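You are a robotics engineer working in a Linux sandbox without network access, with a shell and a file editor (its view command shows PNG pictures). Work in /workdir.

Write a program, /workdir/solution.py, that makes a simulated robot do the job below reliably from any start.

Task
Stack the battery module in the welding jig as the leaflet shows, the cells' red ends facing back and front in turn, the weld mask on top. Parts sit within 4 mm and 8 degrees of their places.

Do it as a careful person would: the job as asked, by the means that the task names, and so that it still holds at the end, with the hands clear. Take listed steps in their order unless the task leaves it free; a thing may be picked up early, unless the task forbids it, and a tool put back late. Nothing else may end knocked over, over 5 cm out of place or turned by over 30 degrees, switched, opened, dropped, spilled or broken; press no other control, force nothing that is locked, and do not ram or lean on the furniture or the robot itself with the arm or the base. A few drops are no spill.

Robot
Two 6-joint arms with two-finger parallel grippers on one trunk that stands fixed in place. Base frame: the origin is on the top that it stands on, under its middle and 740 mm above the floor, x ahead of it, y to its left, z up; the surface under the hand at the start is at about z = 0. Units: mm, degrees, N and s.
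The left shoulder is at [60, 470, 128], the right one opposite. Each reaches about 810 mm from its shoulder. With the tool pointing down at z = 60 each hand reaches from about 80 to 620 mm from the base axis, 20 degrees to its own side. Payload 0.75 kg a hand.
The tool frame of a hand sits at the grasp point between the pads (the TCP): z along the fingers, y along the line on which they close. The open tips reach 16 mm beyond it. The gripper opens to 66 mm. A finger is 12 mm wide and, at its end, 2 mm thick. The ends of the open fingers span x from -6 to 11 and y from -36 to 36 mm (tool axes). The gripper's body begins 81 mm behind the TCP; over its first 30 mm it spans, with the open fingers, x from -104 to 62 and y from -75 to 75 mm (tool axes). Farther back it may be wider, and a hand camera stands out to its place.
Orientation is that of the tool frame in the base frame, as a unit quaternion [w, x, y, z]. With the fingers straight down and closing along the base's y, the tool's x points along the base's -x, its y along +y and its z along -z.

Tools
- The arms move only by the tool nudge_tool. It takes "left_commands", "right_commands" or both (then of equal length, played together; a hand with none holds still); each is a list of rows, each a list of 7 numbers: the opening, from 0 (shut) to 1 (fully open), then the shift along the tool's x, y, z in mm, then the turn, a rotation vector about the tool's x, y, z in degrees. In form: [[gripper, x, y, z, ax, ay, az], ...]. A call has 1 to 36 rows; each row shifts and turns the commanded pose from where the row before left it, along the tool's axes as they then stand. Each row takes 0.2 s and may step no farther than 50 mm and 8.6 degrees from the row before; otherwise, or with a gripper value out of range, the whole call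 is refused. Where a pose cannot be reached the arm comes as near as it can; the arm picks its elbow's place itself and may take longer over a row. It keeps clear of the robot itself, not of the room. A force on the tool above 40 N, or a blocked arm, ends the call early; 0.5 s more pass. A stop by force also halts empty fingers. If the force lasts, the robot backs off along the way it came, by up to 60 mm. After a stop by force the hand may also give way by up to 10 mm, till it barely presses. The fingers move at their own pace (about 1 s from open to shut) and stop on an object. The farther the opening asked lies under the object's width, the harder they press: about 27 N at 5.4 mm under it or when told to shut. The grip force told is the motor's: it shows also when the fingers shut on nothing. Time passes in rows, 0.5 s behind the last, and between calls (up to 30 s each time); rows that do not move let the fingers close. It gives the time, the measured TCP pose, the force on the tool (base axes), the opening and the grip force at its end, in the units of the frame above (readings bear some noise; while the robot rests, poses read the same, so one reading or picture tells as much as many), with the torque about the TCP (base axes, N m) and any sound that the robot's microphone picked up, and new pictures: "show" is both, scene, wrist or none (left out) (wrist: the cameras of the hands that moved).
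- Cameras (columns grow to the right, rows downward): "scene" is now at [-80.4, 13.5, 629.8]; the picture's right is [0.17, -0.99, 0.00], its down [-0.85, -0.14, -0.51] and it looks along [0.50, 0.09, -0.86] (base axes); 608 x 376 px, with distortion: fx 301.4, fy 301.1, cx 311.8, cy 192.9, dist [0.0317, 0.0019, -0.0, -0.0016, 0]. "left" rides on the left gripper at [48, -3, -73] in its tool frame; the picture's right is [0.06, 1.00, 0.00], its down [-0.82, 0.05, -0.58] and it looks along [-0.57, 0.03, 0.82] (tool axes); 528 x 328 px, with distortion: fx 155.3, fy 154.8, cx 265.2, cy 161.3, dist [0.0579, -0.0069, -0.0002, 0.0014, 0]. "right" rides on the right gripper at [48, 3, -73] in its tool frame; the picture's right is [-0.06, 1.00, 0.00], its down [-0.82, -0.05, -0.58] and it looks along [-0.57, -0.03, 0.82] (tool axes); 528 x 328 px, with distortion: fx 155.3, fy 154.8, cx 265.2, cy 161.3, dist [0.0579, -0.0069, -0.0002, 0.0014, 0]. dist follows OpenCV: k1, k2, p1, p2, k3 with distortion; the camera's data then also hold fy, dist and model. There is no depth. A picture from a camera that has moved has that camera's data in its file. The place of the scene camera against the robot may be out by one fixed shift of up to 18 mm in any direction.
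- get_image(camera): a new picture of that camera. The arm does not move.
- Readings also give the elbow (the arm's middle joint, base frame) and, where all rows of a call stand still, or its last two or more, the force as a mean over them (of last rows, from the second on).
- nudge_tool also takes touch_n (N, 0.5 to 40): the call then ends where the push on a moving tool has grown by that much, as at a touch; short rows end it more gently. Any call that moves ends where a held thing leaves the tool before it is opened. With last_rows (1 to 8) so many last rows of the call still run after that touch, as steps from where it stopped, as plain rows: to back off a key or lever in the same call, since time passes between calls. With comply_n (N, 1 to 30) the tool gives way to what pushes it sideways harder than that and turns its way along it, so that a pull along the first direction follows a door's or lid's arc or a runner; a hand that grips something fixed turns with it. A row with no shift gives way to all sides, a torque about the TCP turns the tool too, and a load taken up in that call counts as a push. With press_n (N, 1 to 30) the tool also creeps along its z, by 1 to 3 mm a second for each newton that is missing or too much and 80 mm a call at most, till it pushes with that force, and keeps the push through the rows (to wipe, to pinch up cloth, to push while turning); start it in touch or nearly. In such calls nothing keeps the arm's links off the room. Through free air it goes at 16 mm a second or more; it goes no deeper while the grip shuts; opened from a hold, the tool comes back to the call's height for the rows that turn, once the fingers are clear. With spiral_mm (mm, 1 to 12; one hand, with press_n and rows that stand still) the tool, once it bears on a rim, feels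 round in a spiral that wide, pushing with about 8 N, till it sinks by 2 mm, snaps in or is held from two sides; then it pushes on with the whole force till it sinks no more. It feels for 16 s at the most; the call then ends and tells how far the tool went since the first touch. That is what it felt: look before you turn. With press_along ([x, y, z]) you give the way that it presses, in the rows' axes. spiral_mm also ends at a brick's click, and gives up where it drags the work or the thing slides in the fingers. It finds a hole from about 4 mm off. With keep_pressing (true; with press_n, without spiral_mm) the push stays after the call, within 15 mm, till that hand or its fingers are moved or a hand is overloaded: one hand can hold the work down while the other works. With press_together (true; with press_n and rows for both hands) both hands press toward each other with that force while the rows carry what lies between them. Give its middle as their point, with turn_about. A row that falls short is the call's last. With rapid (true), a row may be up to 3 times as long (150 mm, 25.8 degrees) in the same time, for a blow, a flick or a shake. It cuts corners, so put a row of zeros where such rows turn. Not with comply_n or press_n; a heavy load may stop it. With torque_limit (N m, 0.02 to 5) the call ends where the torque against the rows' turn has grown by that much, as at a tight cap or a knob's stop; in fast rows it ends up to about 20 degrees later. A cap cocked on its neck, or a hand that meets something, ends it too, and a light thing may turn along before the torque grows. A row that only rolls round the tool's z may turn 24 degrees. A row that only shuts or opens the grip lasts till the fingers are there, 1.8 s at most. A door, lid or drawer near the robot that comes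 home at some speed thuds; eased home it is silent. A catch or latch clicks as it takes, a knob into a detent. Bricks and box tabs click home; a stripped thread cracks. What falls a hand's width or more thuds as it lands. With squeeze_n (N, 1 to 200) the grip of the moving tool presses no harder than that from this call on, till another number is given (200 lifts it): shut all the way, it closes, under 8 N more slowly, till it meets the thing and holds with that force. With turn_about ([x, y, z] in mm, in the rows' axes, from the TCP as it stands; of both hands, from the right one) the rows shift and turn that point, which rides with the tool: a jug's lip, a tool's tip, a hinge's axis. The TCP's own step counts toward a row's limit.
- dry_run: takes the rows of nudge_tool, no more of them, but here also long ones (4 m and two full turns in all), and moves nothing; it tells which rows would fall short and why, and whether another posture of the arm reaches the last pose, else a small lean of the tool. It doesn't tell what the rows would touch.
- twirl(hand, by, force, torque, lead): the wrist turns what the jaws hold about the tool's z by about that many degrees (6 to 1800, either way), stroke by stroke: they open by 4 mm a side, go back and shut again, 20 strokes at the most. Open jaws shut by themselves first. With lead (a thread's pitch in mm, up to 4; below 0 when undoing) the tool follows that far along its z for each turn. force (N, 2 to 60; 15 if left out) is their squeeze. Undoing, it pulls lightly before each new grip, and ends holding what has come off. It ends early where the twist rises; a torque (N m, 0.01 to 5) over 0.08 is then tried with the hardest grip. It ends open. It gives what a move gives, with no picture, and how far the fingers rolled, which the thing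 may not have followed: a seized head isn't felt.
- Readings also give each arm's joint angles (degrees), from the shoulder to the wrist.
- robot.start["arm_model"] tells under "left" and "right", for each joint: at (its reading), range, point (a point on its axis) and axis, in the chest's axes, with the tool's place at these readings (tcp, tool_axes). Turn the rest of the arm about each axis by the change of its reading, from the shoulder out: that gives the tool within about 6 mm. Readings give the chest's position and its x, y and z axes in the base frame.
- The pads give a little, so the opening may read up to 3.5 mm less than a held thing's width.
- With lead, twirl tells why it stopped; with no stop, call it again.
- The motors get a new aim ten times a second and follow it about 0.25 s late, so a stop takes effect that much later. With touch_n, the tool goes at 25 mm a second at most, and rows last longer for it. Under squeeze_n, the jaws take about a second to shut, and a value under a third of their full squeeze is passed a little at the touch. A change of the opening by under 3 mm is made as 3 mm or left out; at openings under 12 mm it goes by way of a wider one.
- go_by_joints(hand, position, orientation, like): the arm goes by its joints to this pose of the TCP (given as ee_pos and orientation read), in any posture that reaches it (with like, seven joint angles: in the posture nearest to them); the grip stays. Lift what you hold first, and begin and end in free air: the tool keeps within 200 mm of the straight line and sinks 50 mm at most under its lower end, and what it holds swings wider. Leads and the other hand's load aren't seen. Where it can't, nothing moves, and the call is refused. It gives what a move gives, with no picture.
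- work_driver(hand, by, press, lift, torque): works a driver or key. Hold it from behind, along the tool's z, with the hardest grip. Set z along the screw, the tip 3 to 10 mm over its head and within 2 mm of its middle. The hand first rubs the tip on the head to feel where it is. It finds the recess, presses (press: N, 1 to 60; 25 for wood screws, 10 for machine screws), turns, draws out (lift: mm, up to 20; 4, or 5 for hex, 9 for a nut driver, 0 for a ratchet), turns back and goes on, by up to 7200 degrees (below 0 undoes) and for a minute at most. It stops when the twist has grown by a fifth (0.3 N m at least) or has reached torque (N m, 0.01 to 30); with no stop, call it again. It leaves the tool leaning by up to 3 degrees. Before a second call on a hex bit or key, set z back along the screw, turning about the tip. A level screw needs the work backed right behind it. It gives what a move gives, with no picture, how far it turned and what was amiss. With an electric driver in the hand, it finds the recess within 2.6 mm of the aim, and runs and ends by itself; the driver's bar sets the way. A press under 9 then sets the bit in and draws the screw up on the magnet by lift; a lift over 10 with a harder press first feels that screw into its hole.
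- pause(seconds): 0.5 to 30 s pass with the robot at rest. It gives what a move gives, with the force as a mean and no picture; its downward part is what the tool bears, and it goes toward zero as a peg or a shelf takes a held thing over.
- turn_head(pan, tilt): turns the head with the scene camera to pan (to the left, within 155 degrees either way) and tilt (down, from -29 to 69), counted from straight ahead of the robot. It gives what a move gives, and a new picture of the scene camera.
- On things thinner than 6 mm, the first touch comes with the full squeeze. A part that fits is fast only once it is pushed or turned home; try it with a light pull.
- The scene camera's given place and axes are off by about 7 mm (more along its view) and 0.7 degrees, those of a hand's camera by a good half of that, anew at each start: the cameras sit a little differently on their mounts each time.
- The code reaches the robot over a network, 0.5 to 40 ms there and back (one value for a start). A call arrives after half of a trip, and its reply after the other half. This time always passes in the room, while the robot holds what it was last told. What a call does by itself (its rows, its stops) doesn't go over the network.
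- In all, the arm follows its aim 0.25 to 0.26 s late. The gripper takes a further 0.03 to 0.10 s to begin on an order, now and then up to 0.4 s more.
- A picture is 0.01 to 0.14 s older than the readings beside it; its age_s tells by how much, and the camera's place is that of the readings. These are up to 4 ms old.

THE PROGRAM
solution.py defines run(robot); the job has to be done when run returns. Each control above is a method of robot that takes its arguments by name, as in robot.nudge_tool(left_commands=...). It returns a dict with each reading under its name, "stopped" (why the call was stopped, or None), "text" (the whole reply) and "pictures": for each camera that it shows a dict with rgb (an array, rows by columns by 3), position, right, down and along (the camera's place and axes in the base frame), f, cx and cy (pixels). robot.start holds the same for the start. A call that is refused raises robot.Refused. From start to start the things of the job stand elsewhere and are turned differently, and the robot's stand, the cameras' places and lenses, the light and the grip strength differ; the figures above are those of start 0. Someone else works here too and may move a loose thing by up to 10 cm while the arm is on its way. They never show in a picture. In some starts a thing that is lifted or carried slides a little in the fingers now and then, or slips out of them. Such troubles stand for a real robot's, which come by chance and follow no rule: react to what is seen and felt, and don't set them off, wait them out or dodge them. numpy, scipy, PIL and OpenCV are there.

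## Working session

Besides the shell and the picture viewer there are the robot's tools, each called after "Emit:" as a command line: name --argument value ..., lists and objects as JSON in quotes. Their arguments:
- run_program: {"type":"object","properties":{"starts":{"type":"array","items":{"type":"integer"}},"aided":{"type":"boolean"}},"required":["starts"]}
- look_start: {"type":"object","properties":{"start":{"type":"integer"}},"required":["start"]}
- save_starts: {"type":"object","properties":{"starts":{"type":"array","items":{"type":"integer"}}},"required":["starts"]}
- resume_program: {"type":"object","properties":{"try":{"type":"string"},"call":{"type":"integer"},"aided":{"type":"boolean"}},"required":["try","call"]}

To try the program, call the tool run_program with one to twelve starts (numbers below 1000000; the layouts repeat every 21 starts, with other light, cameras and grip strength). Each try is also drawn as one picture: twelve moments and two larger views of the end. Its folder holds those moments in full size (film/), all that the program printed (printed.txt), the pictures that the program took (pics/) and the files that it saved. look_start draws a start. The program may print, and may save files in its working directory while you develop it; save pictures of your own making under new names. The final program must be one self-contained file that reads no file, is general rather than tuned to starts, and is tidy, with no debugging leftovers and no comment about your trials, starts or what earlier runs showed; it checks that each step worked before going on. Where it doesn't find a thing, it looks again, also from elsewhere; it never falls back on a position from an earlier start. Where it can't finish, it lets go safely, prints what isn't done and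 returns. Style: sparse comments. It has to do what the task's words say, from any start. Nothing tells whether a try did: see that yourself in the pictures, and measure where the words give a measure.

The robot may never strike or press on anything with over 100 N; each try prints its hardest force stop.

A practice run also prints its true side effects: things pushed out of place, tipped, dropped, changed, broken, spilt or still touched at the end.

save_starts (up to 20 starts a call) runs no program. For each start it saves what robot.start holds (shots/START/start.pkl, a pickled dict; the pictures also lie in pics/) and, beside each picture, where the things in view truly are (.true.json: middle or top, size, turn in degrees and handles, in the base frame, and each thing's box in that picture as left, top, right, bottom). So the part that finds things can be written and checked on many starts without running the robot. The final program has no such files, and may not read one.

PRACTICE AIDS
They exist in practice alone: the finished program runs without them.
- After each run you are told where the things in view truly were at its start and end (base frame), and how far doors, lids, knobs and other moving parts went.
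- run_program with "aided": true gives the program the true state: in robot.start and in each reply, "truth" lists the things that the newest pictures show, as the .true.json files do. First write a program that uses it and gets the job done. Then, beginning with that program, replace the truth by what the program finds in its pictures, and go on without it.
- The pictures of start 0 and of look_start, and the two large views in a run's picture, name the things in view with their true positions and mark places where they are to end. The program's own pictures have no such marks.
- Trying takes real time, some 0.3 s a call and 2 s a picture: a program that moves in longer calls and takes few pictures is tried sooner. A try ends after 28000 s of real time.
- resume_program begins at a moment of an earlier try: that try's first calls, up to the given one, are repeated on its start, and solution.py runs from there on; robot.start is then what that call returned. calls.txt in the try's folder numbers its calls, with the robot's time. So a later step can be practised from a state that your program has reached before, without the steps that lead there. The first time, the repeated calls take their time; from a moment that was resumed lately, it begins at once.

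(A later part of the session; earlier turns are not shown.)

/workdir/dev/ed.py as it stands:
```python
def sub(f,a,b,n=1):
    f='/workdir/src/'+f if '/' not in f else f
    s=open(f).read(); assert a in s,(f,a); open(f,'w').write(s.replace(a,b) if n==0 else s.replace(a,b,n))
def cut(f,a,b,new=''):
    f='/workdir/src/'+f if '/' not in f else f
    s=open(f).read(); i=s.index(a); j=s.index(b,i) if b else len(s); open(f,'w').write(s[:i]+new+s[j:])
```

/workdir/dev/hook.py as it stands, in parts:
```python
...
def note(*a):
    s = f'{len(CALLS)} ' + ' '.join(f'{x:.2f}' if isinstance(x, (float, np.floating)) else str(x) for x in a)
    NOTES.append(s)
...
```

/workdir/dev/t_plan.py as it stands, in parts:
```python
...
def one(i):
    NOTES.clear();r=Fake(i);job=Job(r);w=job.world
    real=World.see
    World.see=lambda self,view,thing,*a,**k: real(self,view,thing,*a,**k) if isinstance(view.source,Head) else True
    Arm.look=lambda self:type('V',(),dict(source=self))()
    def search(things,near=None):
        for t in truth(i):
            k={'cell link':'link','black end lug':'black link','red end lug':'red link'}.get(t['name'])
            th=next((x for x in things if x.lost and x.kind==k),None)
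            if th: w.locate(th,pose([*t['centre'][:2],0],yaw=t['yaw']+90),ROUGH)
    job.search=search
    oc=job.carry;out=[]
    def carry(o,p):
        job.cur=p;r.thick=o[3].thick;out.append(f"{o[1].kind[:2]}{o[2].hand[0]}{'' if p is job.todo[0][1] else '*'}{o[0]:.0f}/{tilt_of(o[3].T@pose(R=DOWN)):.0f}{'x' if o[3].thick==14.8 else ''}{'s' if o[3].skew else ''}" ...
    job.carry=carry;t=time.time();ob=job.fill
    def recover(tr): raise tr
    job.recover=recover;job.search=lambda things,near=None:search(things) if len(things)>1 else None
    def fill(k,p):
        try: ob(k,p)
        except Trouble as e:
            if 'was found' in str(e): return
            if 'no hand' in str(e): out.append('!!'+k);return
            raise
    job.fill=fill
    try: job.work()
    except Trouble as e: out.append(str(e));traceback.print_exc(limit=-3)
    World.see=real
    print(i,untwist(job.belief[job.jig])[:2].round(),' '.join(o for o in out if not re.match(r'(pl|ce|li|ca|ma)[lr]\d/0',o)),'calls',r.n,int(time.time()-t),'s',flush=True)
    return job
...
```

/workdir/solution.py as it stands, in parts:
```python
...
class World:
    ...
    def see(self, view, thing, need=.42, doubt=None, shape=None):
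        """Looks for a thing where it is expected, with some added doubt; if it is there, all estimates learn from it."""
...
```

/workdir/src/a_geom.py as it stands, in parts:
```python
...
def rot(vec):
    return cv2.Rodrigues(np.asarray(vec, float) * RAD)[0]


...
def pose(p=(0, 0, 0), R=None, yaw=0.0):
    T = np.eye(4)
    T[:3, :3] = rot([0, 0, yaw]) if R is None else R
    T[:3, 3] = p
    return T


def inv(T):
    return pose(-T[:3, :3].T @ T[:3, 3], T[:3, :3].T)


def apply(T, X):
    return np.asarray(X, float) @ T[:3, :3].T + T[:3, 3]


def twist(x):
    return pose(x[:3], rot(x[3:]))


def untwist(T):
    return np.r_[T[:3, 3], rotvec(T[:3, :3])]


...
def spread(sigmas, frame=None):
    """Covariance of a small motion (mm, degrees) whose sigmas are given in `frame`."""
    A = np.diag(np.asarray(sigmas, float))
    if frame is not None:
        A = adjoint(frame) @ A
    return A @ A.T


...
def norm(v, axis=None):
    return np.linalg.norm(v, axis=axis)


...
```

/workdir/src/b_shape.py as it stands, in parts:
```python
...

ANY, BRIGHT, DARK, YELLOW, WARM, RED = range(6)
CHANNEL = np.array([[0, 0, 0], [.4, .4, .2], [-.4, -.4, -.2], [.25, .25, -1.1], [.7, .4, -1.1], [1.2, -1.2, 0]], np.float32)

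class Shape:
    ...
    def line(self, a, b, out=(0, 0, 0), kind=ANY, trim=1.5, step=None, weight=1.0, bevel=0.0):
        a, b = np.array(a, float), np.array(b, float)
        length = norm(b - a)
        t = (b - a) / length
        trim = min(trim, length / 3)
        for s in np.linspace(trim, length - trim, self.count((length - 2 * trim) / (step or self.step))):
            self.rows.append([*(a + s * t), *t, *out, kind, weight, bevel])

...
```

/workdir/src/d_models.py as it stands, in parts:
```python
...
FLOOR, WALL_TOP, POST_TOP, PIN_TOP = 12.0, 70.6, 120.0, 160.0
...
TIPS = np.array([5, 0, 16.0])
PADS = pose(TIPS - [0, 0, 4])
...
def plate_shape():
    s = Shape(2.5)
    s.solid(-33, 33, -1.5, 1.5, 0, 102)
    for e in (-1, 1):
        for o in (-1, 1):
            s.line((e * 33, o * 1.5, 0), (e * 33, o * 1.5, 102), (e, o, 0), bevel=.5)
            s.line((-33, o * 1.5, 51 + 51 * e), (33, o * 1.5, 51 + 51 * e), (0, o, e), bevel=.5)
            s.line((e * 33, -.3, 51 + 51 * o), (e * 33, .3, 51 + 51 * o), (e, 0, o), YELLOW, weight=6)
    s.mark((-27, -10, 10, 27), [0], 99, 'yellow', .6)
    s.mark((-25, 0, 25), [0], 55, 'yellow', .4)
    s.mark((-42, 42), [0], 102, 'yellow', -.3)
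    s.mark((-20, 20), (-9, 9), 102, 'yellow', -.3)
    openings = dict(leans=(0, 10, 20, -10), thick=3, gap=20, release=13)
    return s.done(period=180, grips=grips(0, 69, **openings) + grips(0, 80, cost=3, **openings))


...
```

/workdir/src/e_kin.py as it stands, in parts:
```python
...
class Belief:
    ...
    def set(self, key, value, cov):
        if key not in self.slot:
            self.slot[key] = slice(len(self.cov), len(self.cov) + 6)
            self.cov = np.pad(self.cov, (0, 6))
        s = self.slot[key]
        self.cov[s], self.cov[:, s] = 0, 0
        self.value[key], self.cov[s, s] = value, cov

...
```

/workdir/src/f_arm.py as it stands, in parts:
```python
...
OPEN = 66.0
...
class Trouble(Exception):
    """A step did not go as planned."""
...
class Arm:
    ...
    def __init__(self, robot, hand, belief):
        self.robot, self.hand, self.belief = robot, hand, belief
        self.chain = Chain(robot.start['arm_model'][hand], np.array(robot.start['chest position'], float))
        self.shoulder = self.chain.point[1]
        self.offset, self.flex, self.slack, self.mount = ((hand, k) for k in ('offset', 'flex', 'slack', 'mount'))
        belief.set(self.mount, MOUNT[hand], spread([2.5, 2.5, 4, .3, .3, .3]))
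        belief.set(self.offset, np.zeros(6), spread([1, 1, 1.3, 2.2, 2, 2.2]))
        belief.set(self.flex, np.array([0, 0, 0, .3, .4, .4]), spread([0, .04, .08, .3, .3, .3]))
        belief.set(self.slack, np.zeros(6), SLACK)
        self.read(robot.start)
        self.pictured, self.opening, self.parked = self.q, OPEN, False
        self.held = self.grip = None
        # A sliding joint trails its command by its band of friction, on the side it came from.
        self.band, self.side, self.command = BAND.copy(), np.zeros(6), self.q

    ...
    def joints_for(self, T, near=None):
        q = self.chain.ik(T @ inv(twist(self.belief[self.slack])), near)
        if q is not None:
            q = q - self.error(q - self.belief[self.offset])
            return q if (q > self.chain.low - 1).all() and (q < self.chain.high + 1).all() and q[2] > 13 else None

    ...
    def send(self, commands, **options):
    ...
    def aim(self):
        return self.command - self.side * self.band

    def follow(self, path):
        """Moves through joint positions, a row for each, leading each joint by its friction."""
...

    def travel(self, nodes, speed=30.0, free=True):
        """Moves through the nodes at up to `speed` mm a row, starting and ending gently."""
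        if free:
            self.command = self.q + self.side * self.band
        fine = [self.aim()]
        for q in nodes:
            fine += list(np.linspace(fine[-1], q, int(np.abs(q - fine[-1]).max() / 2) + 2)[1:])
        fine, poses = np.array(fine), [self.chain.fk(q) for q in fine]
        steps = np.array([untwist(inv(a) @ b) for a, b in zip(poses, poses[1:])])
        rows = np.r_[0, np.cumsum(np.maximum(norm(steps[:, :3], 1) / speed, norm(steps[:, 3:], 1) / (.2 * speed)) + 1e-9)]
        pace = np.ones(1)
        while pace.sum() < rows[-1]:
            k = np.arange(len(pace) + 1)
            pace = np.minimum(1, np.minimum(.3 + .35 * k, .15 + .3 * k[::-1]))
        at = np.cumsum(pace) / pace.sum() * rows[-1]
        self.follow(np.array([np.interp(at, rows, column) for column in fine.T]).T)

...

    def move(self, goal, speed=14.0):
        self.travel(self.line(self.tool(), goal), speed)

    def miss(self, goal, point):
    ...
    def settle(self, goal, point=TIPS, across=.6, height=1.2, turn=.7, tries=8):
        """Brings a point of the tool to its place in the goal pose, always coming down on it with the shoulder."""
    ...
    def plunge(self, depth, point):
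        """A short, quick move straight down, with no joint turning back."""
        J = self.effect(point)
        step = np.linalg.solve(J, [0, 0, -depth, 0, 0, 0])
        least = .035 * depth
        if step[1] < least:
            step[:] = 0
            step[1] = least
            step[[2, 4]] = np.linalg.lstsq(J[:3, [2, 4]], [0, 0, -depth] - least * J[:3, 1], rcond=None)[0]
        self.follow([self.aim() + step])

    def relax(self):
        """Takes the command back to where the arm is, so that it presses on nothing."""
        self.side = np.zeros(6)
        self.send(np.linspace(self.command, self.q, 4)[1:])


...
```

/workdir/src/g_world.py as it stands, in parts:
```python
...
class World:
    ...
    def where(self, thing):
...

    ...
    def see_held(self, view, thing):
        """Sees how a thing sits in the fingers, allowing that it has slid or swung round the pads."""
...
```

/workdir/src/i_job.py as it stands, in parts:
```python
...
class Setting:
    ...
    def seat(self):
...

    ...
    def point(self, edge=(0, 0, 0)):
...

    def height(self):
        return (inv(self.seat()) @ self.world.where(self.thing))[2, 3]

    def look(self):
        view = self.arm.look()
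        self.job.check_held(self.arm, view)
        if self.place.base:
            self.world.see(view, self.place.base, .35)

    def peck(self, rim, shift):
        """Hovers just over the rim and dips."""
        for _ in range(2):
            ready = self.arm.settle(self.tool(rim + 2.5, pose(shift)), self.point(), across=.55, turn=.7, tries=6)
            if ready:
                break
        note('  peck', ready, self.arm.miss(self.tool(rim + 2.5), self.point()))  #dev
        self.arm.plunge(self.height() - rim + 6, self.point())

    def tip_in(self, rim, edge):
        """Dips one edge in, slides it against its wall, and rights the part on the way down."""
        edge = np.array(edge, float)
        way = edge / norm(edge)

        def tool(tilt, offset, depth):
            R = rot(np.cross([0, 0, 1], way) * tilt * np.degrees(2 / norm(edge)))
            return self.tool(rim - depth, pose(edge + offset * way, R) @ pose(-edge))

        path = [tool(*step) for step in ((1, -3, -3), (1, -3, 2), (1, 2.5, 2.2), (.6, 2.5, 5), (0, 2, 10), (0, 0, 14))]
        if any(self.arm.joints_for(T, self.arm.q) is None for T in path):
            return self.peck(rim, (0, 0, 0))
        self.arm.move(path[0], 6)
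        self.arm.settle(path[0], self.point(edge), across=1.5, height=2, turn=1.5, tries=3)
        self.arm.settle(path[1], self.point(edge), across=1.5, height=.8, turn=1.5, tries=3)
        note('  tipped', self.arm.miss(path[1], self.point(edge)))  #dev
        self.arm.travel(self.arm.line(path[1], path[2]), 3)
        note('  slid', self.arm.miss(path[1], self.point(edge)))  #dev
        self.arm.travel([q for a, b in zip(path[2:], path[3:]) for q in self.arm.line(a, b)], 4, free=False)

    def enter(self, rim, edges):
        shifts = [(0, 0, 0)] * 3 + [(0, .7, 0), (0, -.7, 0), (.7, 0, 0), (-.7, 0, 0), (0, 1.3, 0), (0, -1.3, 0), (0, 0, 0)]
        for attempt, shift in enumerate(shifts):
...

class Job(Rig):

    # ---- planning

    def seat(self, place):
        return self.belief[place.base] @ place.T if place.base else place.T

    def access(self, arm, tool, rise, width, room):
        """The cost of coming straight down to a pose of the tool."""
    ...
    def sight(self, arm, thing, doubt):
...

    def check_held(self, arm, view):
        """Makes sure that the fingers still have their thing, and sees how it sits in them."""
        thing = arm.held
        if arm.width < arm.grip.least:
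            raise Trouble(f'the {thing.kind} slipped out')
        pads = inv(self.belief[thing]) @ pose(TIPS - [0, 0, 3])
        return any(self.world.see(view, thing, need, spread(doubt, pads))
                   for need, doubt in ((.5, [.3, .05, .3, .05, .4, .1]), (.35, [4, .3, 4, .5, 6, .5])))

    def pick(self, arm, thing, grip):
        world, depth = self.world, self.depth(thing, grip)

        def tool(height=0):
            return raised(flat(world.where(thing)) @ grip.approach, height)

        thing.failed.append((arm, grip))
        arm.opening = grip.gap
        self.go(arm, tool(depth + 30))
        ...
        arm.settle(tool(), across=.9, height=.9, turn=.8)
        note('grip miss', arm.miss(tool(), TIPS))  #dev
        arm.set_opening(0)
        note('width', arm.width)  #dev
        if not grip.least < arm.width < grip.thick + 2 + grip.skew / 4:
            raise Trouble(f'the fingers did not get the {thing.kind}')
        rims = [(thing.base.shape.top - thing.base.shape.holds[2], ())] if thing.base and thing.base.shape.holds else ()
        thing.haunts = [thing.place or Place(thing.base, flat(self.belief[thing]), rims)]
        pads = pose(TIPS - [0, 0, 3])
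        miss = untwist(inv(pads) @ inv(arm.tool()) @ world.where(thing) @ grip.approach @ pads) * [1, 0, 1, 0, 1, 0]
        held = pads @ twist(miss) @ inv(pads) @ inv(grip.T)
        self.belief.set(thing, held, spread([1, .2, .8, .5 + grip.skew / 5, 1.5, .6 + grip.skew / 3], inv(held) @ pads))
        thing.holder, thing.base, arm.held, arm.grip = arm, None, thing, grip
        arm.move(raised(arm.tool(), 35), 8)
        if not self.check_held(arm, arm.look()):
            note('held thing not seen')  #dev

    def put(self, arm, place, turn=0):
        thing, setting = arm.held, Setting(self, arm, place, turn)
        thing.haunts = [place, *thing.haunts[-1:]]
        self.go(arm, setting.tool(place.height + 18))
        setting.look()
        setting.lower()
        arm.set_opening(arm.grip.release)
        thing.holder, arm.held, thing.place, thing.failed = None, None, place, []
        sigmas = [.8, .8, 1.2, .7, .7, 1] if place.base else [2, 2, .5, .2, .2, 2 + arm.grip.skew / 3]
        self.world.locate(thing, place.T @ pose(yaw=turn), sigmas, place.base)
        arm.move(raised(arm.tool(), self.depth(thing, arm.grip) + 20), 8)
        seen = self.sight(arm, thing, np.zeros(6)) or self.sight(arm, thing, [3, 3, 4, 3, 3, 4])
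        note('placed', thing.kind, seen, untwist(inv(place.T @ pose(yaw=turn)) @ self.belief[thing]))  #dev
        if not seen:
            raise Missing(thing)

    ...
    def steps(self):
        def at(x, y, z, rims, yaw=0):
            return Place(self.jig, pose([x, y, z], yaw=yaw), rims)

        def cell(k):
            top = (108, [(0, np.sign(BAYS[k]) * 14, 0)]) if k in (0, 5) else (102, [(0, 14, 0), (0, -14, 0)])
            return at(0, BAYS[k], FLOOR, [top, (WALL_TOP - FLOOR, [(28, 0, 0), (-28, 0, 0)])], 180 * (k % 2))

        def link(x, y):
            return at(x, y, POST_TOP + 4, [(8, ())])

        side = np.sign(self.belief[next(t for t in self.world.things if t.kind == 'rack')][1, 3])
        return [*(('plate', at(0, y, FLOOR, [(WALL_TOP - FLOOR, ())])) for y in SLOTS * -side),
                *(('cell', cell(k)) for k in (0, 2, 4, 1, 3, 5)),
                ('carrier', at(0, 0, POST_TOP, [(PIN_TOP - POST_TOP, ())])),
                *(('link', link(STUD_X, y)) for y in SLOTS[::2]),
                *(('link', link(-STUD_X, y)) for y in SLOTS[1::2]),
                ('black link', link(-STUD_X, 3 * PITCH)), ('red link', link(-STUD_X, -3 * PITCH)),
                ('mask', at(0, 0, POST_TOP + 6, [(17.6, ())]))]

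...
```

```bash
cd /workdir; python - <<'E'
import sys;sys.path.insert(0,'dev')
from ed import *
sub('b_shape.py',"ANY, BRIGHT, DARK, YELLOW, WARM, RED = range(6)","ANY, BRIGHT, DARK, WARM, RED = range(5)")
sub('b_shape.py',"[.25, .25, -1.1], ","")
sub('d_models.py',"YELLOW, weight=6","WARM if o < 0 else ANY, weight=6")
sub('f_arm.py',"""    def move(self, goal, speed=14.0):
        self.travel(self.line(self.tool(), goal), speed)
""","""    def move(self, goal, speed=14.0):
        self.travel(self.line(self.tool(self.aim() if self.touching else self.q), goal), speed)
""")
sub('f_arm.py',"""    def travel(self, nodes, speed=30.0, free=True):
        \"\"\"Moves through the nodes at up to `speed` mm a row, starting and ending gently.\"\"\"
        if free:
            self.command = self.q + self.side * self.band
""","""    def rebase(self):
        \"\"\"In free air, what lies between command and arm is sag; moves then count from where the arm is.\"\"\"
        if not self.touching:
            self.command = self.q + self.side * self.band

    def travel(self, nodes, speed=30.0):
        \"\"\"Moves through the nodes at up to `speed` mm a row, starting and ending gently.\"\"\"
        self.rebase()
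""")
sub('f_arm.py',"""        self.command = self.q + self.side * self.band
        for attempt in range(tries):""","""        self.rebase()
        for attempt in range(tries):""")
sub('f_arm.py',"self.pictured, self.opening, self.parked = self.q, OPEN, False","self.pictured, self.opening, self.parked, self.touching = self.q, OPEN, False, False")
sub('f_arm.py',"""        self.follow([self.aim() + step])
""","""        self.touching = True
        self.follow([self.aim() + step])
""")
sub('f_arm.py',"""        self.side = np.zeros(6)
        self.send(np.linspace""","""        self.side, self.touching = np.zeros(6), False
        self.send(np.linspace""")
cut('i_job.py','    def height(self):','class Job(Rig)','''    def height(self):
        return (inv(self.seat()) @ self.world.where(self.thing))[2, 3]

    def highest(self):
        """The height of the highest corner of the underside."""
        return apply(inv(self.seat()) @ self.world.where(self.thing), self.thing.shape.foot)[:, 2].max()

    def look(self):
        view = self.arm.look()
        self.job.check_held(self.arm, view)
        if self.place.base:
            self.world.see(view, self.place.base, .35)

    def hover(self, height):
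        self.arm.move(self.tool(height), 8)
        self.arm.touching = False
        self.look()

    def peck(self, rim, shift):
        """Hovers just over the rim and dips."""
        for _ in range(2):
            ready = self.arm.settle(self.tool(rim + 2.5, pose(shift)), self.point(), across=.55, turn=.7, tries=6)
            if ready:
                break
        note('  peck', ready, self.arm.miss(self.tool(rim + 2.5), self.point()))  #dev
        self.arm.plunge(self.height() - rim + 6, self.point())

    def tip_in(self, rim, edge):
        """Dips one edge in, slides it against its wall, and rights the part on the way down."""
        edge = np.array(edge, float)
        way = edge / norm(edge)

        def tool(tilt, offset, depth):
            R = rot(np.cross([0, 0, 1], way) * tilt * np.degrees(2 / norm(edge)))
            return self.tool(rim - depth, pose(edge + offset * way, R) @ pose(-edge))

        path = [tool(*step) for step in ((1, -3, -3), (1, -3, 2), (1, 2.5, 2.2), (.6, 2.5, 5), (0, 2, 10), (0, 0, 14))]
        if any(self.arm.joints_for(T, self.arm.q) is None for T in path):
            return self.peck(rim, (0, 0, 0))
        self.arm.move(path[0], 6)
        self.arm.settle(path[0], self.point(edge), across=1.5, height=2, turn=1.5, tries=3)
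        self.arm.settle(path[1], self.point(edge), across=1.5, height=.8, turn=1.5, tries=3)
        note('  tipped', self.arm.miss(path[1], self.point(edge)))  #dev
        self.arm.travel(self.arm.line(path[1], path[2]), 3)
        self.arm.touching = True
        note('  slid', self.arm.miss(path[1], self.point(edge)))  #dev
        self.arm.travel([q for a, b in zip(path[2:], path[3:]) for q in self.arm.line(a, b)], 4)

    def enter(self, rim, edges):
        shifts = [(0, 0, 0)] * 3 + [(0, .7, 0), (0, -.7, 0), (.7, 0, 0), (-.7, 0, 0), (0, 1.3, 0), (0, -1.3, 0), (0, 0, 0)]
        for attempt, shift in enumerate(shifts):
            self.hover(rim + 6)
            if edges and attempt % 3 < 2:
                self.tip_in(rim, edges[attempt % len(edges)])
            else:
                self.peck(rim, shift)
            if self.height() < rim - 2:
                self.look()
            note('entry', rim, attempt, self.height() - rim, self.highest() - rim, self.arm.miss(self.tool(self.height()), self.point()))  #dev
            if self.highest() < rim - 1.5:
                return
        raise Trouble(f'the {self.thing.kind} does not go in')

    def sink(self):
        """Goes down to the seat by stages, and gives up where the part catches."""
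        while self.height() > 12:
            goal = max(self.height() - 18, 4)
            self.arm.move(self.tool(goal), 6)
            miss = self.arm.miss(self.tool(goal), self.point())
            note('  sink', goal, miss)  #dev
            if miss[2] < -5 or norm(miss[:2]) > 7:
                return False
        for shift in ((0, 0, 0), (0, 0, 0), (0, 2, 0), (0, -2, 0), (2, 0, 0), (-2, 0, 0)):
            self.arm.move(self.tool(-3, pose(shift)), 4)
            self.arm.touching = True
            self.look()
            note('seat', self.height(), self.highest(), self.arm.miss(self.tool(), self.point()))  #dev
            if self.height() < 1.3 and self.highest() < 2.3:
                return True
            self.arm.move(self.tool(self.height() + 2), 4)
        return self.highest() < 3.5

    def lower(self):
        for _ in range(3):
            for rim, edges in self.place.rims:
                self.enter(rim, edges)
            if self.sink():
                return self.arm.relax()
        raise Trouble(f'the {self.thing.kind} does not go down')


''')
cut('i_job.py','    def check_held','    def pick','''    def check_held(self, arm, view):
        """Makes sure that the fingers still have their thing, and sees how it sits in them."""
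        if arm.width < arm.grip.least:
            raise Trouble(f'the {arm.held.kind} slipped out')
        return self.world.see_held(view, arm.held)

''')
sub('i_job.py',"""        pads = pose(TIPS - [0, 0, 3])
        miss = untwist(inv(pads) @ inv(arm.tool()) @ world.where(thing) @ grip.approach @ pads) * [1, 0, 1, 0, 1, 0]
        held = pads @ twist(miss) @ inv(pads) @ inv(grip.T)
        self.belief.set(thing, held, spread([1, .2, .8, .5 + grip.skew / 5, 1.5, .6 + grip.skew / 3], inv(held) @ pads))""",
"""        miss = untwist(inv(PADS) @ inv(arm.tool()) @ world.where(thing) @ grip.approach @ PADS) * [1, 0, 1, 0, 1, 0]
        held = PADS @ twist(miss) @ inv(PADS) @ inv(grip.T)
        self.belief.set(thing, held, spread([1, .2, .8, .5 + grip.skew / 5, 1.5, .6 + grip.skew / 3], inv(held) @ PADS))""")
sub('i_job.py',"self.sight(arm, thing, np.zeros(6))","self.sight(arm, thing, [0] * 6)")
sub('i_job.py',"at(x, y, POST_TOP + 4, [(8, ())])","at(x, y, FLOOR + 113.2, [(6.8, ())])")
sub('i_job.py',"at(0, 0, POST_TOP + 6, [(17.6, ())])","at(0, 0, FLOOR + 115.2, [(16.4, ())])")
sub('i_job.py',"at(0, 0, POST_TOP, [(PIN_TOP - POST_TOP, ())])","at(0, 0, FLOOR + 108.6, [(39.4, ())])")
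E
grep -n "free" src/*.py; sed -i 's/^    Arm.look=/    World.see_held=lambda *a:True\n    Arm.look=/' dev/t_plan.py; bash dev/pall.sh "0 1 2 3 4 5 6 7 8 9" "10 11 12 13 14 15 16 17 18 19"
```

```text
src/c_view.py:122:        free = (kind == ANY)[:, None]
src/c_view.py:123:        a = np.where(free, np.sqrt((across ** 2).mean(2)), -(across * w).sum(2))
src/c_view.py:124:        b = np.where(free, np.sqrt((beside ** 2).mean(2)), np.abs((beside * w).sum(2)))
src/c_view.py:219:def sweep(view, marks, area, yaws, free=1, count=1, pitch=3.0):
src/c_view.py:230:            layers[z, tint] = View.sample(view.tint(tint) * free, uv) * shown
src/f_arm.py:146:        """In free air, what lies between command and arm is sag; moves then count from where the arm is."""
src/h_rig.py:38:        """A pose in free air from which the hand's camera sees the point, or None."""
src/i_job.py:171:            free = sorted((y for y in SLOTS if all(abs(y - other) > 10 for other in taken)), key=lambda y: abs(y + self.belief[self.jig][1, 3]))
src/i_job.py:172:            yield from (Place(self.jig, pose([0, y, FLOOR]), [(WALL_TOP - FLOOR, ())]) for y in free)
src/i_job.py:269:        """Puts what an arm holds back where it came from, or on a free spot."""
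core.Trouble: the plate does not go down
0 [247.  86.] plr*4/0 the plate does not go down calls 80 6 s
core.Trouble: the cell does not go down
1 [206. -82.] cel8/10 the cell does not go down calls 239 13 s
core.Trouble: the plate does not go down
2 [192. -15.] the plate does not go down calls 72 5 s
core.Trouble: the plate does not go down
3 [248.   7.] plr*4/0 the plate does not go down calls 137 8 s
core.Trouble: the plate does not go down
4 [251. -35.] the plate does not go down calls 75 5 s
5 [252.  18.] plr*4/0 plr6/10 cel7/10 cel10/18 calls 722 25 s
core.Trouble: the plate does not go down
6 [244. -12.] plr6/10 the plate does not go down calls 80 5 s
core.Trouble: the plate does not go down
7 [245.  79.] plr*4/0 the plate does not go down calls 80 5 s
core.Trouble: the plate does not go down
8 [247.  82.] plr*4/0 the plate does not go down calls 80 6 s
9 [149.  24.] plr*3/0 cel7/10 car6/10 lil7/10 calls 619 25 s
core.Trouble: the plate does not go down
10 [243. -25.] the plate does not go down calls 75 5 s
core.Trouble: the plate does not go down
11 [248. -19.] plr5/10 the plate does not go down calls 76 7 s
core.Trouble: the plate does not go down
12 [253. -32.] the plate does not go down calls 75 4 s
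core.Trouble: the plate does not go down
13 [257.  72.] plr*3/0 the plate does not go down calls 74 5 s
core.Trouble: the plate does not go down
14 [233. -21.] the plate does not go down calls 76 5 s
core.Trouble: the plate does not go down
15 [255. -24.] plr5/10 the plate does not go down calls 71 5 s
16 [238.  19.] plr*4/0 plr5/10 cel6/10 cel9/18 lil8/20 lil10/10 calls 667 26 s
core.Trouble: the plate does not go down
17 [235. -14.] plr5/10 the plate does not go down calls 76 5 s
core.Trouble: the plate does not go down
18 [156. -22.] the plate does not go down calls 66 4 s
core.Trouble: the plate does not go down
19 [258. -27.] plr5/10 the plate does not go down calls 74 4 s
```

```bash
cd /workdir; ls; wc -l src/*.py; ls dev runs; cat build.py
```

```text
build.py
dev
pics
runs
shots
solution.py
src
start0
   91 src/a_geom.py
   82 src/b_shape.py
  244 src/c_view.py
  207 src/d_models.py
  116 src/e_kin.py
  241 src/f_arm.py
  233 src/g_world.py
  160 src/h_rig.py
  389 src/i_job.py
 1763 total
dev:
an7.pkl
an7.py
an7b.py
an7c.py
an7d.py
ba0.py
ba1.py
core.py
d.py
ed.py
ex_lib.py
ex_lib2.py
fake.py
g_cell.py
g_fing.py
g_jig.py
g_leaf.py
g_parts.py
g_plate.py
hook.py
jig.pkl
kin.py
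mkviews.py
n.sh
off.py
pall.sh
sf.py
t_dbg.py
t_held.py
t_held2.py
t_links.py
t_plan.py
t_sweep.py
t_why.py
tools.py
util.py
views.pkl
x_fric.py
x_set.py
x_spiral.py

runs:
002_start8
003_start0
004_start18
005_start0
006_start10
007_start10
007_start17
008_start2
008_start3
009_start2
009_start9
010_start9
011_start9
012_start9
013_start2
013_start9
014_start2
014_start3
015_start21
015_start23
015_start24
import sys,glob
src=''.join(open(f).read() for f in sorted(glob.glob('/workdir/src/*.py')))
if 'final' in sys.argv:
    src=''.join(l for l in src.splitlines(True) if not l.rstrip().endswith('#dev'))
else:
    src+='\n\n'+open('/workdir/dev/hook.py').read()+'\nreal_run=run\n'
    for f in sys.argv[1:]: src+=open(f).read()
    src+='\ndef run(robot): dev_run(robot, real_run)\n'
open('/workdir/solution.py','w').write(src)
compile(src,'solution.py','exec');print(len(src.splitlines()),'lines')
```

```bash
cd /workdir; cat src/a_geom.py src/b_shape.py src/c_view.py
```

```text
import heapq
import itertools

import cv2
import numpy as np
from scipy.spatial.transform import Rotation

RAD = np.pi / 180


# ---------------------------------------------------------------- geometry

def rot(vec):
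    return cv2.Rodrigues(np.asarray(vec, float) * RAD)[0]


def rotvec(R):
    return Rotation.from_matrix(R).as_rotvec(degrees=True)


def pose(p=(0, 0, 0), R=None, yaw=0.0):
    T = np.eye(4)
    T[:3, :3] = rot([0, 0, yaw]) if R is None else R
    T[:3, 3] = p
    return T


def inv(T):
    return pose(-T[:3, :3].T @ T[:3, 3], T[:3, :3].T)


def apply(T, X):
    return np.asarray(X, float) @ T[:3, :3].T + T[:3, 3]


def twist(x):
    return pose(x[:3], rot(x[3:]))


def untwist(T):
    return np.r_[T[:3, 3], rotvec(T[:3, :3])]


def skew(v):
    return np.array([[0, -v[2], v[1]], [v[2], 0, -v[0]], [-v[1], v[0], 0.0]])


def adjoint(T):
    R = T[:3, :3]
    return np.block([[R, skew(T[:3, 3]) @ R * RAD], [np.zeros((3, 3)), R]])


def spread(sigmas, frame=None):
    """Covariance of a small motion (mm, degrees) whose sigmas are given in `frame`."""
    A = np.diag(np.asarray(sigmas, float))
    if frame is not None:
        A = adjoint(frame) @ A
    return A @ A.T


def yaw_of(T):
    return np.degrees(np.arctan2(T[1, 0] - T[0, 1], T[0, 0] + T[1, 1]))


def wrap(a, period=360):
    return (a + period / 2) % period - period / 2


def flat(T, z=None):
    return pose([T[0, 3], T[1, 3], T[2, 3] if z is None else z], yaw=yaw_of(T))


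def tilt_of(T):
    return np.degrees(np.arccos(np.clip(T[2, 2], -1, 1)))


def norm(v, axis=None):
    return np.linalg.norm(v, axis=axis)


def rigid(R):
    u, _, v = np.linalg.svd(np.asarray(R, float))
    return u @ v


def ramp(x, a, b):
    return np.clip((x - a) / (b - a), 0, 1)


def raised(T, height):
    return pose([0, 0, height]) @ T


# ---------------------------------------------------------------- shapes

ANY, BRIGHT, DARK, WARM, RED = range(5)
CHANNEL = np.array([[0, 0, 0], [.4, .4, .2], [-.4, -.4, -.2], [.7, .4, -1.1], [1.2, -1.2, 0]], np.float32)


class Shape:
    """A rigid model: edge samples and coloured marks to look for, and solid boxes that hide and block."""

    def __init__(self, step=3.0):
        self.step = step
        self.rows, self.solids, self.marks = [], [], []

    def count(self, n):
        return int(n) + 2

    def line(self, a, b, out=(0, 0, 0), kind=ANY, trim=1.5, step=None, weight=1.0, bevel=0.0):
        a, b = np.array(a, float), np.array(b, float)
        length = norm(b - a)
        t = (b - a) / length
        trim = min(trim, length / 3)
        for s in np.linspace(trim, length - trim, self.count((length - 2 * trim) / (step or self.step))):
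            self.rows.append([*(a + s * t), *t, *out, kind, weight, bevel])

    def ring(self, x, y, z, r, kind=ANY, hole=False, n=14, weight=1.0):
        side = -1 if hole else 1
        for a in (np.arange(n) + .5) * 2 * np.pi / n:
            c, s = np.cos(a), np.sin(a)
            self.rows.append([x + r * c, y + r * s, z, -s, c, 0, side * c, side * s, 0, kind, weight, 0])

    def rect(self, x0, x1, y0, y1, z, kind=ANY, up=0, **kw):
        for x, o in ((x0, -1), (x1, 1)):
            self.line((x, y0, z), (x, y1, z), (o, 0, up), kind, **kw)
        for y, o in ((y0, -1), (y1, 1)):
            self.line((x0, y, z), (x1, y, z), (0, o, up), kind, **kw)

    def rod(self, x, y, z0, z1, r, kind=ANY):
        for z in np.linspace(z0, z1, self.count((z1 - z0) / self.step)):
            for side in (-r, r):
                self.rows.append([x, y, z, 0, 0, 1, 0, 0, 0, kind, 1, side])

    def solid(self, x0, x1, y0, y1, z0, z1):
        self.solids.append([[min(x0, x1), min(y0, y1), z0], [max(x0, x1), max(y0, y1), z1]])

    def block(self, x0, x1, y0, y1, z0, z1, kind=ANY, foot=False, **kw):
        (x0, x1), (y0, y1) = sorted((x0, x1)), sorted((y0, y1))
        self.solid(x0, x1, y0, y1, z0, z1)
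        self.rect(x0, x1, y0, y1, z1, kind, 1, **kw)
        if foot:
            self.rect(x0, x1, y0, y1, z0, kind, -1, **kw)
        if z1 - z0 > 8:
            for x, ox in ((x0, -1), (x1, 1)):
                for y, oy in ((y0, -1), (y1, 1)):
                    self.line((x, y, z0), (x, y, z1), (ox, oy, 0), kind, **kw)

    def mark(self, xs, ys, z, tint, weight):
        """Points that show this tint (or, with a weight below 0, do not)."""
        self.marks += [(x, y, z, tint, weight / (len(xs) * len(ys))) for x in xs for y in ys]

    def done(self, period=360, grips=(), holds=None, hollow=False):
        r = np.array(self.rows, float).reshape(-1, 12)
        self.point, self.along, self.out = r[:, :3], r[:, 3:6], r[:, 6:9]
        self.kind, self.weight, self.radius = r[:, 9].astype(int), r[:, 10], r[:, 11]
        self.boxes = np.array(self.solids, float).reshape(-1, 2, 3)
        self.corners = np.stack([self.boxes[:, list(c), [0, 1, 2]] for c in np.ndindex(2, 2, 2)], 1)
        x, y, self.top = self.boxes[:, 1].max(0, initial=0)
        self.foot = np.array([(a, b, 0) for a in (-x, x) for b in (-y, y)])
        self.period, self.grips, self.holds, self.hollow = period, grips, holds, hollow
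        return self


def blocked(eye, X, boxes, grow=-0.25):
    """Which of the sight lines from eye to X pass through one of the boxes."""
    if not len(boxes) or not len(X):
        return np.zeros(len(X), bool)
    d = X - eye
    k = (1 / np.where(np.abs(d) < 1e-6, 1e-6, d))[:, None]
    a, b = (boxes[:, 0] - grow - eye) * k, (boxes[:, 1] + grow - eye) * k
    near, far = np.minimum(a, b).max(2), np.maximum(a, b).min(2)
    return ((near < far) & (far > 0) & (near < 1)).any(1)


# ---------------------------------------------------------------- pictures

class View:
    """One picture; T is the camera's pose as far as it is known."""

    def __init__(self, pic):
        self.f = np.array([pic['f'], pic.get('fy', pic['f'])])
        self.c = np.array([pic['cx'], pic['cy']])
        self.dist = np.array(pic.get('dist', [0] * 5), float)
        self.T = pose(pic['position'], rigid(np.array([pic['right'], pic['down'], pic['along']]).T))
        rgb = np.asarray(pic['rgb'], np.float32)
        self.h, self.w = rgb.shape[:2]
        self.hidden, self.mount, self.width = np.zeros((self.h, self.w), np.uint8), np.eye(4), 0.0
        px = rgb[::3, ::3].reshape(-1, 3)
        level = px.mean(1)
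        grey = px[(level > np.percentile(level, 55)) & (level < 240) & (np.ptp(px, axis=1) < .3 * level)]
        self.rgb = rgb * (160 / np.maximum(np.median(grey if len(grey) > 50 else px, axis=0), 20)).astype(np.float32)
        smooth = cv2.GaussianBlur(self.rgb, (0, 0), .6)
        self.gx = cv2.Scharr(smooth, -1, 1, 0) / 32
        self.gy = cv2.Scharr(smooth, -1, 0, 1) / 32
        self.tints = None

    def project(self, X):
        z = np.maximum(X[..., 2], 1e-3)
        x, y = np.clip(X[..., 0] / z, -2.4, 2.4), np.clip(X[..., 1] / z, -2.4, 2.4)
        k1, k2, p1, p2, k3 = self.dist
        r = x * x + y * y
        s = np.minimum(r, 5.0)
        g = 1 + s * (k1 + s * (k2 + s * k3))
        return np.stack([x * g + 2 * p1 * x * y + p2 * (r + 2 * x * x),
                         y * g + p1 * (r + 2 * y * y) + 2 * p2 * x * y], -1) * self.f + self.c

    def pixels(self, X):
        return self.project(apply(inv(self.T), X))

    def rays(self, uv):
        uv = np.asarray(uv, float).reshape(-1, 2)
        d = np.c_[(uv - self.c) / self.f, np.ones(len(uv))]
        for _ in range(12):
            d[:, :2] += .85 * (uv - self.project(d)) / self.f
        return d @ self.T[:3, :3].T

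    def on_level(self, uv, z):
        d = self.rays(uv)
        return self.T[:3, 3] + d * ((z - self.T[2, 3]) / np.minimum(d[:, 2], -1e-3))[:, None]

    def between_fingers(self, C):
        X = apply(self.mount, C)
        return (np.abs(X[:, 1]) < self.width / 2 + .9) & (X[:, 2] < 8)

    def inside(self, uv, in_front=False):
        u, v = uv[..., 0], uv[..., 1]
        ok = (u > 3) & (v > 3) & (u < self.w - 4) & (v < self.h - 4)
        return ok & (in_front | (self.hidden[np.where(ok, v + .5, 0).astype(int), np.where(ok, u + .5, 0).astype(int)] == 0))

    @staticmethod
    def sample(image, uv):
        m = np.ascontiguousarray(uv.reshape(len(uv), -1, 2), np.float32)
        out = cv2.remap(image, m, None, cv2.INTER_LINEAR, borderMode=cv2.BORDER_REPLICATE)
        return out.reshape(uv.shape[:-1] + image.shape[2:])

    def tint(self, name):
        """How much each pixel shows of a tint, from 0 to 1."""
        if self.tints is None:
            r, g, b = cv2.split(cv2.GaussianBlur(self.rgb, (0, 0), .6))
            grey, green = (r + g + b) / 3, (g - b) / (np.abs(r - b) + 3)
            warm = ramp((r - b) / (r + 25), .17, .33)
            level = cv2.medianBlur(np.clip(grey, 0, 255).astype(np.uint8), 11).astype(np.float32)
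            rough = cv2.GaussianBlur(np.abs(grey - level) / (level + 30), (0, 0), 1.2)
            calm = max(np.percentile(rough, 30), .004)
            self.tints = {
                'blue': ramp((b - r) / (b + 25), .12, .3), 'yellow': warm * ramp(green, .52, .64),
                'orange': warm * ramp(green, .62, .52) * ramp(green, .06, .18), 'red': warm * ramp(green, .24, .1),
                'dark': ramp(np.maximum(r, b), 115, 80), 'busy': ramp(rough, 2.5 * calm, 2.5 * calm + .025),
                'paper': ramp(cv2.dilate(grey, np.ones((3, 3))), 172, 195)}
        return self.tints[name]


class Edges:
    """The edge samples of a shape that a view shows when the shape has pose T in the camera's frame."""

    def __init__(self, view, shape, T, others=(), idx=None):
        self.view = view
        eye = inv(T)[:3, 3]
        sight = eye - shape.point
        side = np.cross(shape.along, sight)
        side /= norm(side, 1)[:, None] + 1e-9
        side *= np.sign((side * shape.out).sum(1) + 1e-6 * shape.radius + 1e-9)[:, None]
        crease = ((shape.out * sight > 0).sum(1) > 1) & (np.abs(shape.out).sum(1) > 1.9)
        out = np.where(crease[:, None], shape.out * .71, side)
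        X = shape.point + (out - shape.out) * np.abs(shape.radius)[:, None]
        C = apply(T, X)
        uv = view.project(C)
        if idx is None:
            idx = np.flatnonzero((C[:, 2] > 8) & view.inside(uv, view.between_fingers(C)))
            if not shape.hollow:
                idx = idx[~blocked(eye, (X + .9 * shape.out * shape.radius[:, None])[idx], shape.boxes)]
            for other, To in others:
                back = inv(To)
                idx = idx[~blocked(back[:3, 3], apply(back, C[idx]), other.boxes, .3)]
        X, C, uv, out = X[idx], C[idx], uv[idx], out[idx]
        D = np.stack([(view.project(C + .05 * T[:3, i]) - uv) / .05 for i in range(3)], -1)
        t = np.einsum('nij,nj->ni', D, shape.along[idx])
        stretch = norm(t, 1) + 1e-9
        n = np.c_[t[:, 1], -t[:, 0]] / stretch[:, None]
        n *= np.where(np.einsum('ni,nij,nj->n', n, D, out) < 0, -1, 1)[:, None]
        self.kind = np.where(crease[idx], ANY, shape.kind[idx])
        self.weight = shape.weight[idx] * np.minimum(1, stretch * shape.step / 2.5) * np.where(crease[idx], .4, 1)
        self.J2 = np.concatenate([D, np.cross(X[:, None], D) * RAD], 2)
        self.J = np.einsum('ni,nij->nj', n, self.J2)
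        self.idx, self.X, self.uv, self.n = idx, X, uv, n

    def response(self, uv, keep=slice(None)):
        """Strength of the expected edge at uv (samples by places by 2)."""
        n, kind = self.n[keep].astype(np.float32), self.kind[keep]
        gx, gy = View.sample(self.view.gx, uv), View.sample(self.view.gy, uv)
        nx, ny = n[:, 0, None, None], n[:, 1, None, None]
        across, beside = gx * nx + gy * ny, gx * ny - gy * nx
        w = CHANNEL[kind][:, None]
        free = (kind == ANY)[:, None]
        a = np.where(free, np.sqrt((across ** 2).mean(2)), -(across * w).sum(2))
        b = np.where(free, np.sqrt((beside ** 2).mean(2)), np.abs((beside * w).sum(2)))
        return np.maximum(a, 0), b

    def match(self, reach):
        """Offset along each normal to the likeliest edge, and how sure it is."""
        s = np.arange(-np.ceil(reach.max() + 1), np.ceil(reach.max() + 1) + .1, .5)
        a, b = self.response(self.uv[:, None] + s[None, :, None] * self.n[:, None])
        a = cv2.GaussianBlur(a.astype(np.float32), (5, 1), .8)
        mid = a[:, 1:-1]
        good = np.maximum(mid - .8 * b[:, 1:-1] - 1, 0)
        sure = good / (good + 4) * ((mid > a[:, :-2]) & (mid >= a[:, 2:]))
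        k = (sure * np.exp(-2 * (s[1:-1] / reach[:, None]) ** 2)).argmax(1)
        i = np.arange(len(k))
        lo, top, hi = a[i, k], a[i, k + 1], a[i, k + 2]
        d = s[k + 1] + .25 * np.clip((hi - lo) / np.maximum(2 * top - lo - hi, 1e-6), -1, 1)
        return d, sure[i, k] * (np.abs(d) < reach)


def seeds(view, shape, guess, prior, others=(), count=4):
    """The best poses on a grid over the prior, with their scores."""
    e = Edges(view, shape, guess, others)
    if len(e.uv) < 8:
        return []
    keep = np.unique(np.linspace(0, len(e.uv) - 1, 220).astype(int))
    L = np.linalg.cholesky(prior + 1e-8 * np.eye(6))
    _, sv, V = np.linalg.svd((e.J2[keep] @ L).reshape(-1, 6) / np.sqrt(len(keep)), full_matrices=False)
    pitch = 1.3
    while np.prod(2 * np.floor(2.8 * sv / pitch) + 1) > 8000:
        pitch *= 1.1
    axes = [np.arange(-m, m + 1) * pitch / s for m, s in zip(np.floor(2.8 * sv / pitch), np.maximum(sv, 1e-6))]
    grid = np.stack(np.meshgrid(*axes, indexing='ij'), -1).reshape(-1, 6)
    grid = grid[norm(grid, 1) < 3.3]
    x = grid @ V @ L.T
    shift = np.moveaxis(e.J2[keep] @ x.T, 1, 2).astype(np.float32)
    a, b = e.response(e.uv[keep, None] + shift, keep)
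    good = np.maximum(a - .8 * b - 1, 0)
    score = e.weight[keep] @ (good / (good + 4)) / e.weight[keep].sum() - .004 * (grid ** 2).sum(1)
    found = []
    while len(found) < count and score.max() > -1:
        k = score.argmax()
        found.append((score[k], guess @ twist(x[k])))
        score[np.sqrt(((shift - shift[:, k:k + 1]) ** 2).sum(2).mean(0)) < 2.2 * pitch] = -1
    return found


class Fit:
    """Pose T of a shape in the camera's frame, refined on its edges from a guess with covariance `prior`."""

    def __init__(self, view, shape, guess, prior, others=(), wide=True):
        self.view, self.shape, self.guess, self.others = view, shape, guess, others
        self.prior = prior + 1e-8 * np.eye(6)
        self.T, self.cov, self.score, self.seen = guess, self.prior, 0.0, 0.0
        starts = [T for _, T in seeds(view, shape, guess, prior, others)] if wide else [guess]
        tried = [t for t in map(self.refine, starts) if t]
        if tried:
            _, self.T, self.cov, self.score, self.seen, self.edges, self.offset = max(tried, key=lambda t: t[0])

    def evidence(self):
        return (self.score - .25) * self.seen

    def refine(self, T):
        info = np.linalg.inv(self.prior)
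        for reach in (4.0, 3.0, 2.2, 1.8, 1.5, 1.5):
            e = Edges(self.view, self.shape, T, self.others, None if reach in (4.0, 1.8) else idx)
            idx = e.idx
            if len(idx) < 8:
                return None
            d, sure = e.match(np.full(len(idx), reach))
            x0, x = untwist(inv(self.guess) @ T), np.zeros(6)
            for _ in range(3):
                w = e.weight * sure / (1 + ((d - e.J @ x) / (.3 * reach)) ** 2)
                w *= min(1, 150 / (w.sum() + 1e-6)) / .7 ** 2
                H = e.J.T @ (e.J * w[:, None]) + info
                x = np.linalg.solve(H, e.J.T @ (w * d) - info @ x0)
            T = T @ twist(x)
        r = d - e.J @ x
        seen = e.weight.sum()
        score = (e.weight * sure * np.exp(-.5 * (r / .6) ** 2)).sum() / seen
        return score - .003 * (x0 @ info @ x0), T, np.linalg.inv(H), score, seen, e, np.where(sure > .2, r, np.nan)


def hunt(view, shape, guesses, prior, others=(), merit=lambda fit: fit.score * min(1, fit.seen / 30)):
    """The best fit around any of several guesses."""
    found = sorted((s for T in guesses for s in seeds(view, shape, T, prior, others, 2)), key=lambda s: -s[0])
    fits = [Fit(view, shape, T, prior, others, wide=False) for _, T in found[:8]]
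    return max(fits, key=merit, default=None)


def likeness(view, marks, T):
    """How well the colours agree with the marks of a shape at pose T: 1 at best."""
    uv = view.pixels(apply(T, [m[:3] for m in marks]))
    shown = [(m[4], View.sample(view.tint(m[3]), p[None])[0]) for m, p, ok in zip(marks, uv, view.inside(uv)) if ok]
    return sum(w * tint for w, tint in shown) / max(sum(w for w, _ in shown if w > 0), .1)


def sweep(view, marks, area, yaws, free=1, count=1, pitch=3.0):
    """Poses on the table, in the area (x0, x1, y0, y1), at which the colours agree best with the marks, with their scores."""
    pad = int(max(np.hypot(*m[:2]) for m in marks) / pitch) + 2
    xs, ys = (np.arange(a - pad * pitch, b + (pad + 1) * pitch, pitch) for a, b in (area[:2], area[2:]))
    nx, ny = len(xs) - 2 * pad, len(ys) - 2 * pad
    layers = {}
    for z in {m[2] for m in marks}:
        C = apply(inv(view.T), np.stack(np.meshgrid(xs, ys, [z], indexing='ij'), -1)[:, :, 0])
        uv = view.project(C)
        shown = view.inside(uv) & (C[..., 2] > 10)
        for tint in {m[3] for m in marks if m[2] == z}:
            layers[z, tint] = View.sample(view.tint(tint) * free, uv) * shown
    best, turn = np.full((nx, ny), -9, np.float32), np.zeros((nx, ny))
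    for yaw in yaws:
        total = np.zeros((nx, ny), np.float32)
        shifts = np.round(apply(pose(yaw=yaw), [m[:3] for m in marks])[:, :2] / pitch).astype(int) + pad
        for (i, j), (_, _, z, tint, weight) in zip(shifts, marks):
            total += np.float32(weight) * layers[z, tint][i:i + nx, j:j + ny]
        turn[total > best] = yaw
        best = np.maximum(best, total)
    found, r, full = [], int(30 / pitch), sum(m[4] for m in marks if m[4] > 0)
    for _ in range(count):
        i, j = np.unravel_index(best.argmax(), best.shape)
        found.append((float(best[i, j]) / full, pose([xs[i + pad], ys[j + pad], 0], yaw=turn[i, j])))
        best[max(i - r, 0):i + r + 1, max(j - r, 0):j + r + 1] = -9
    return found
```

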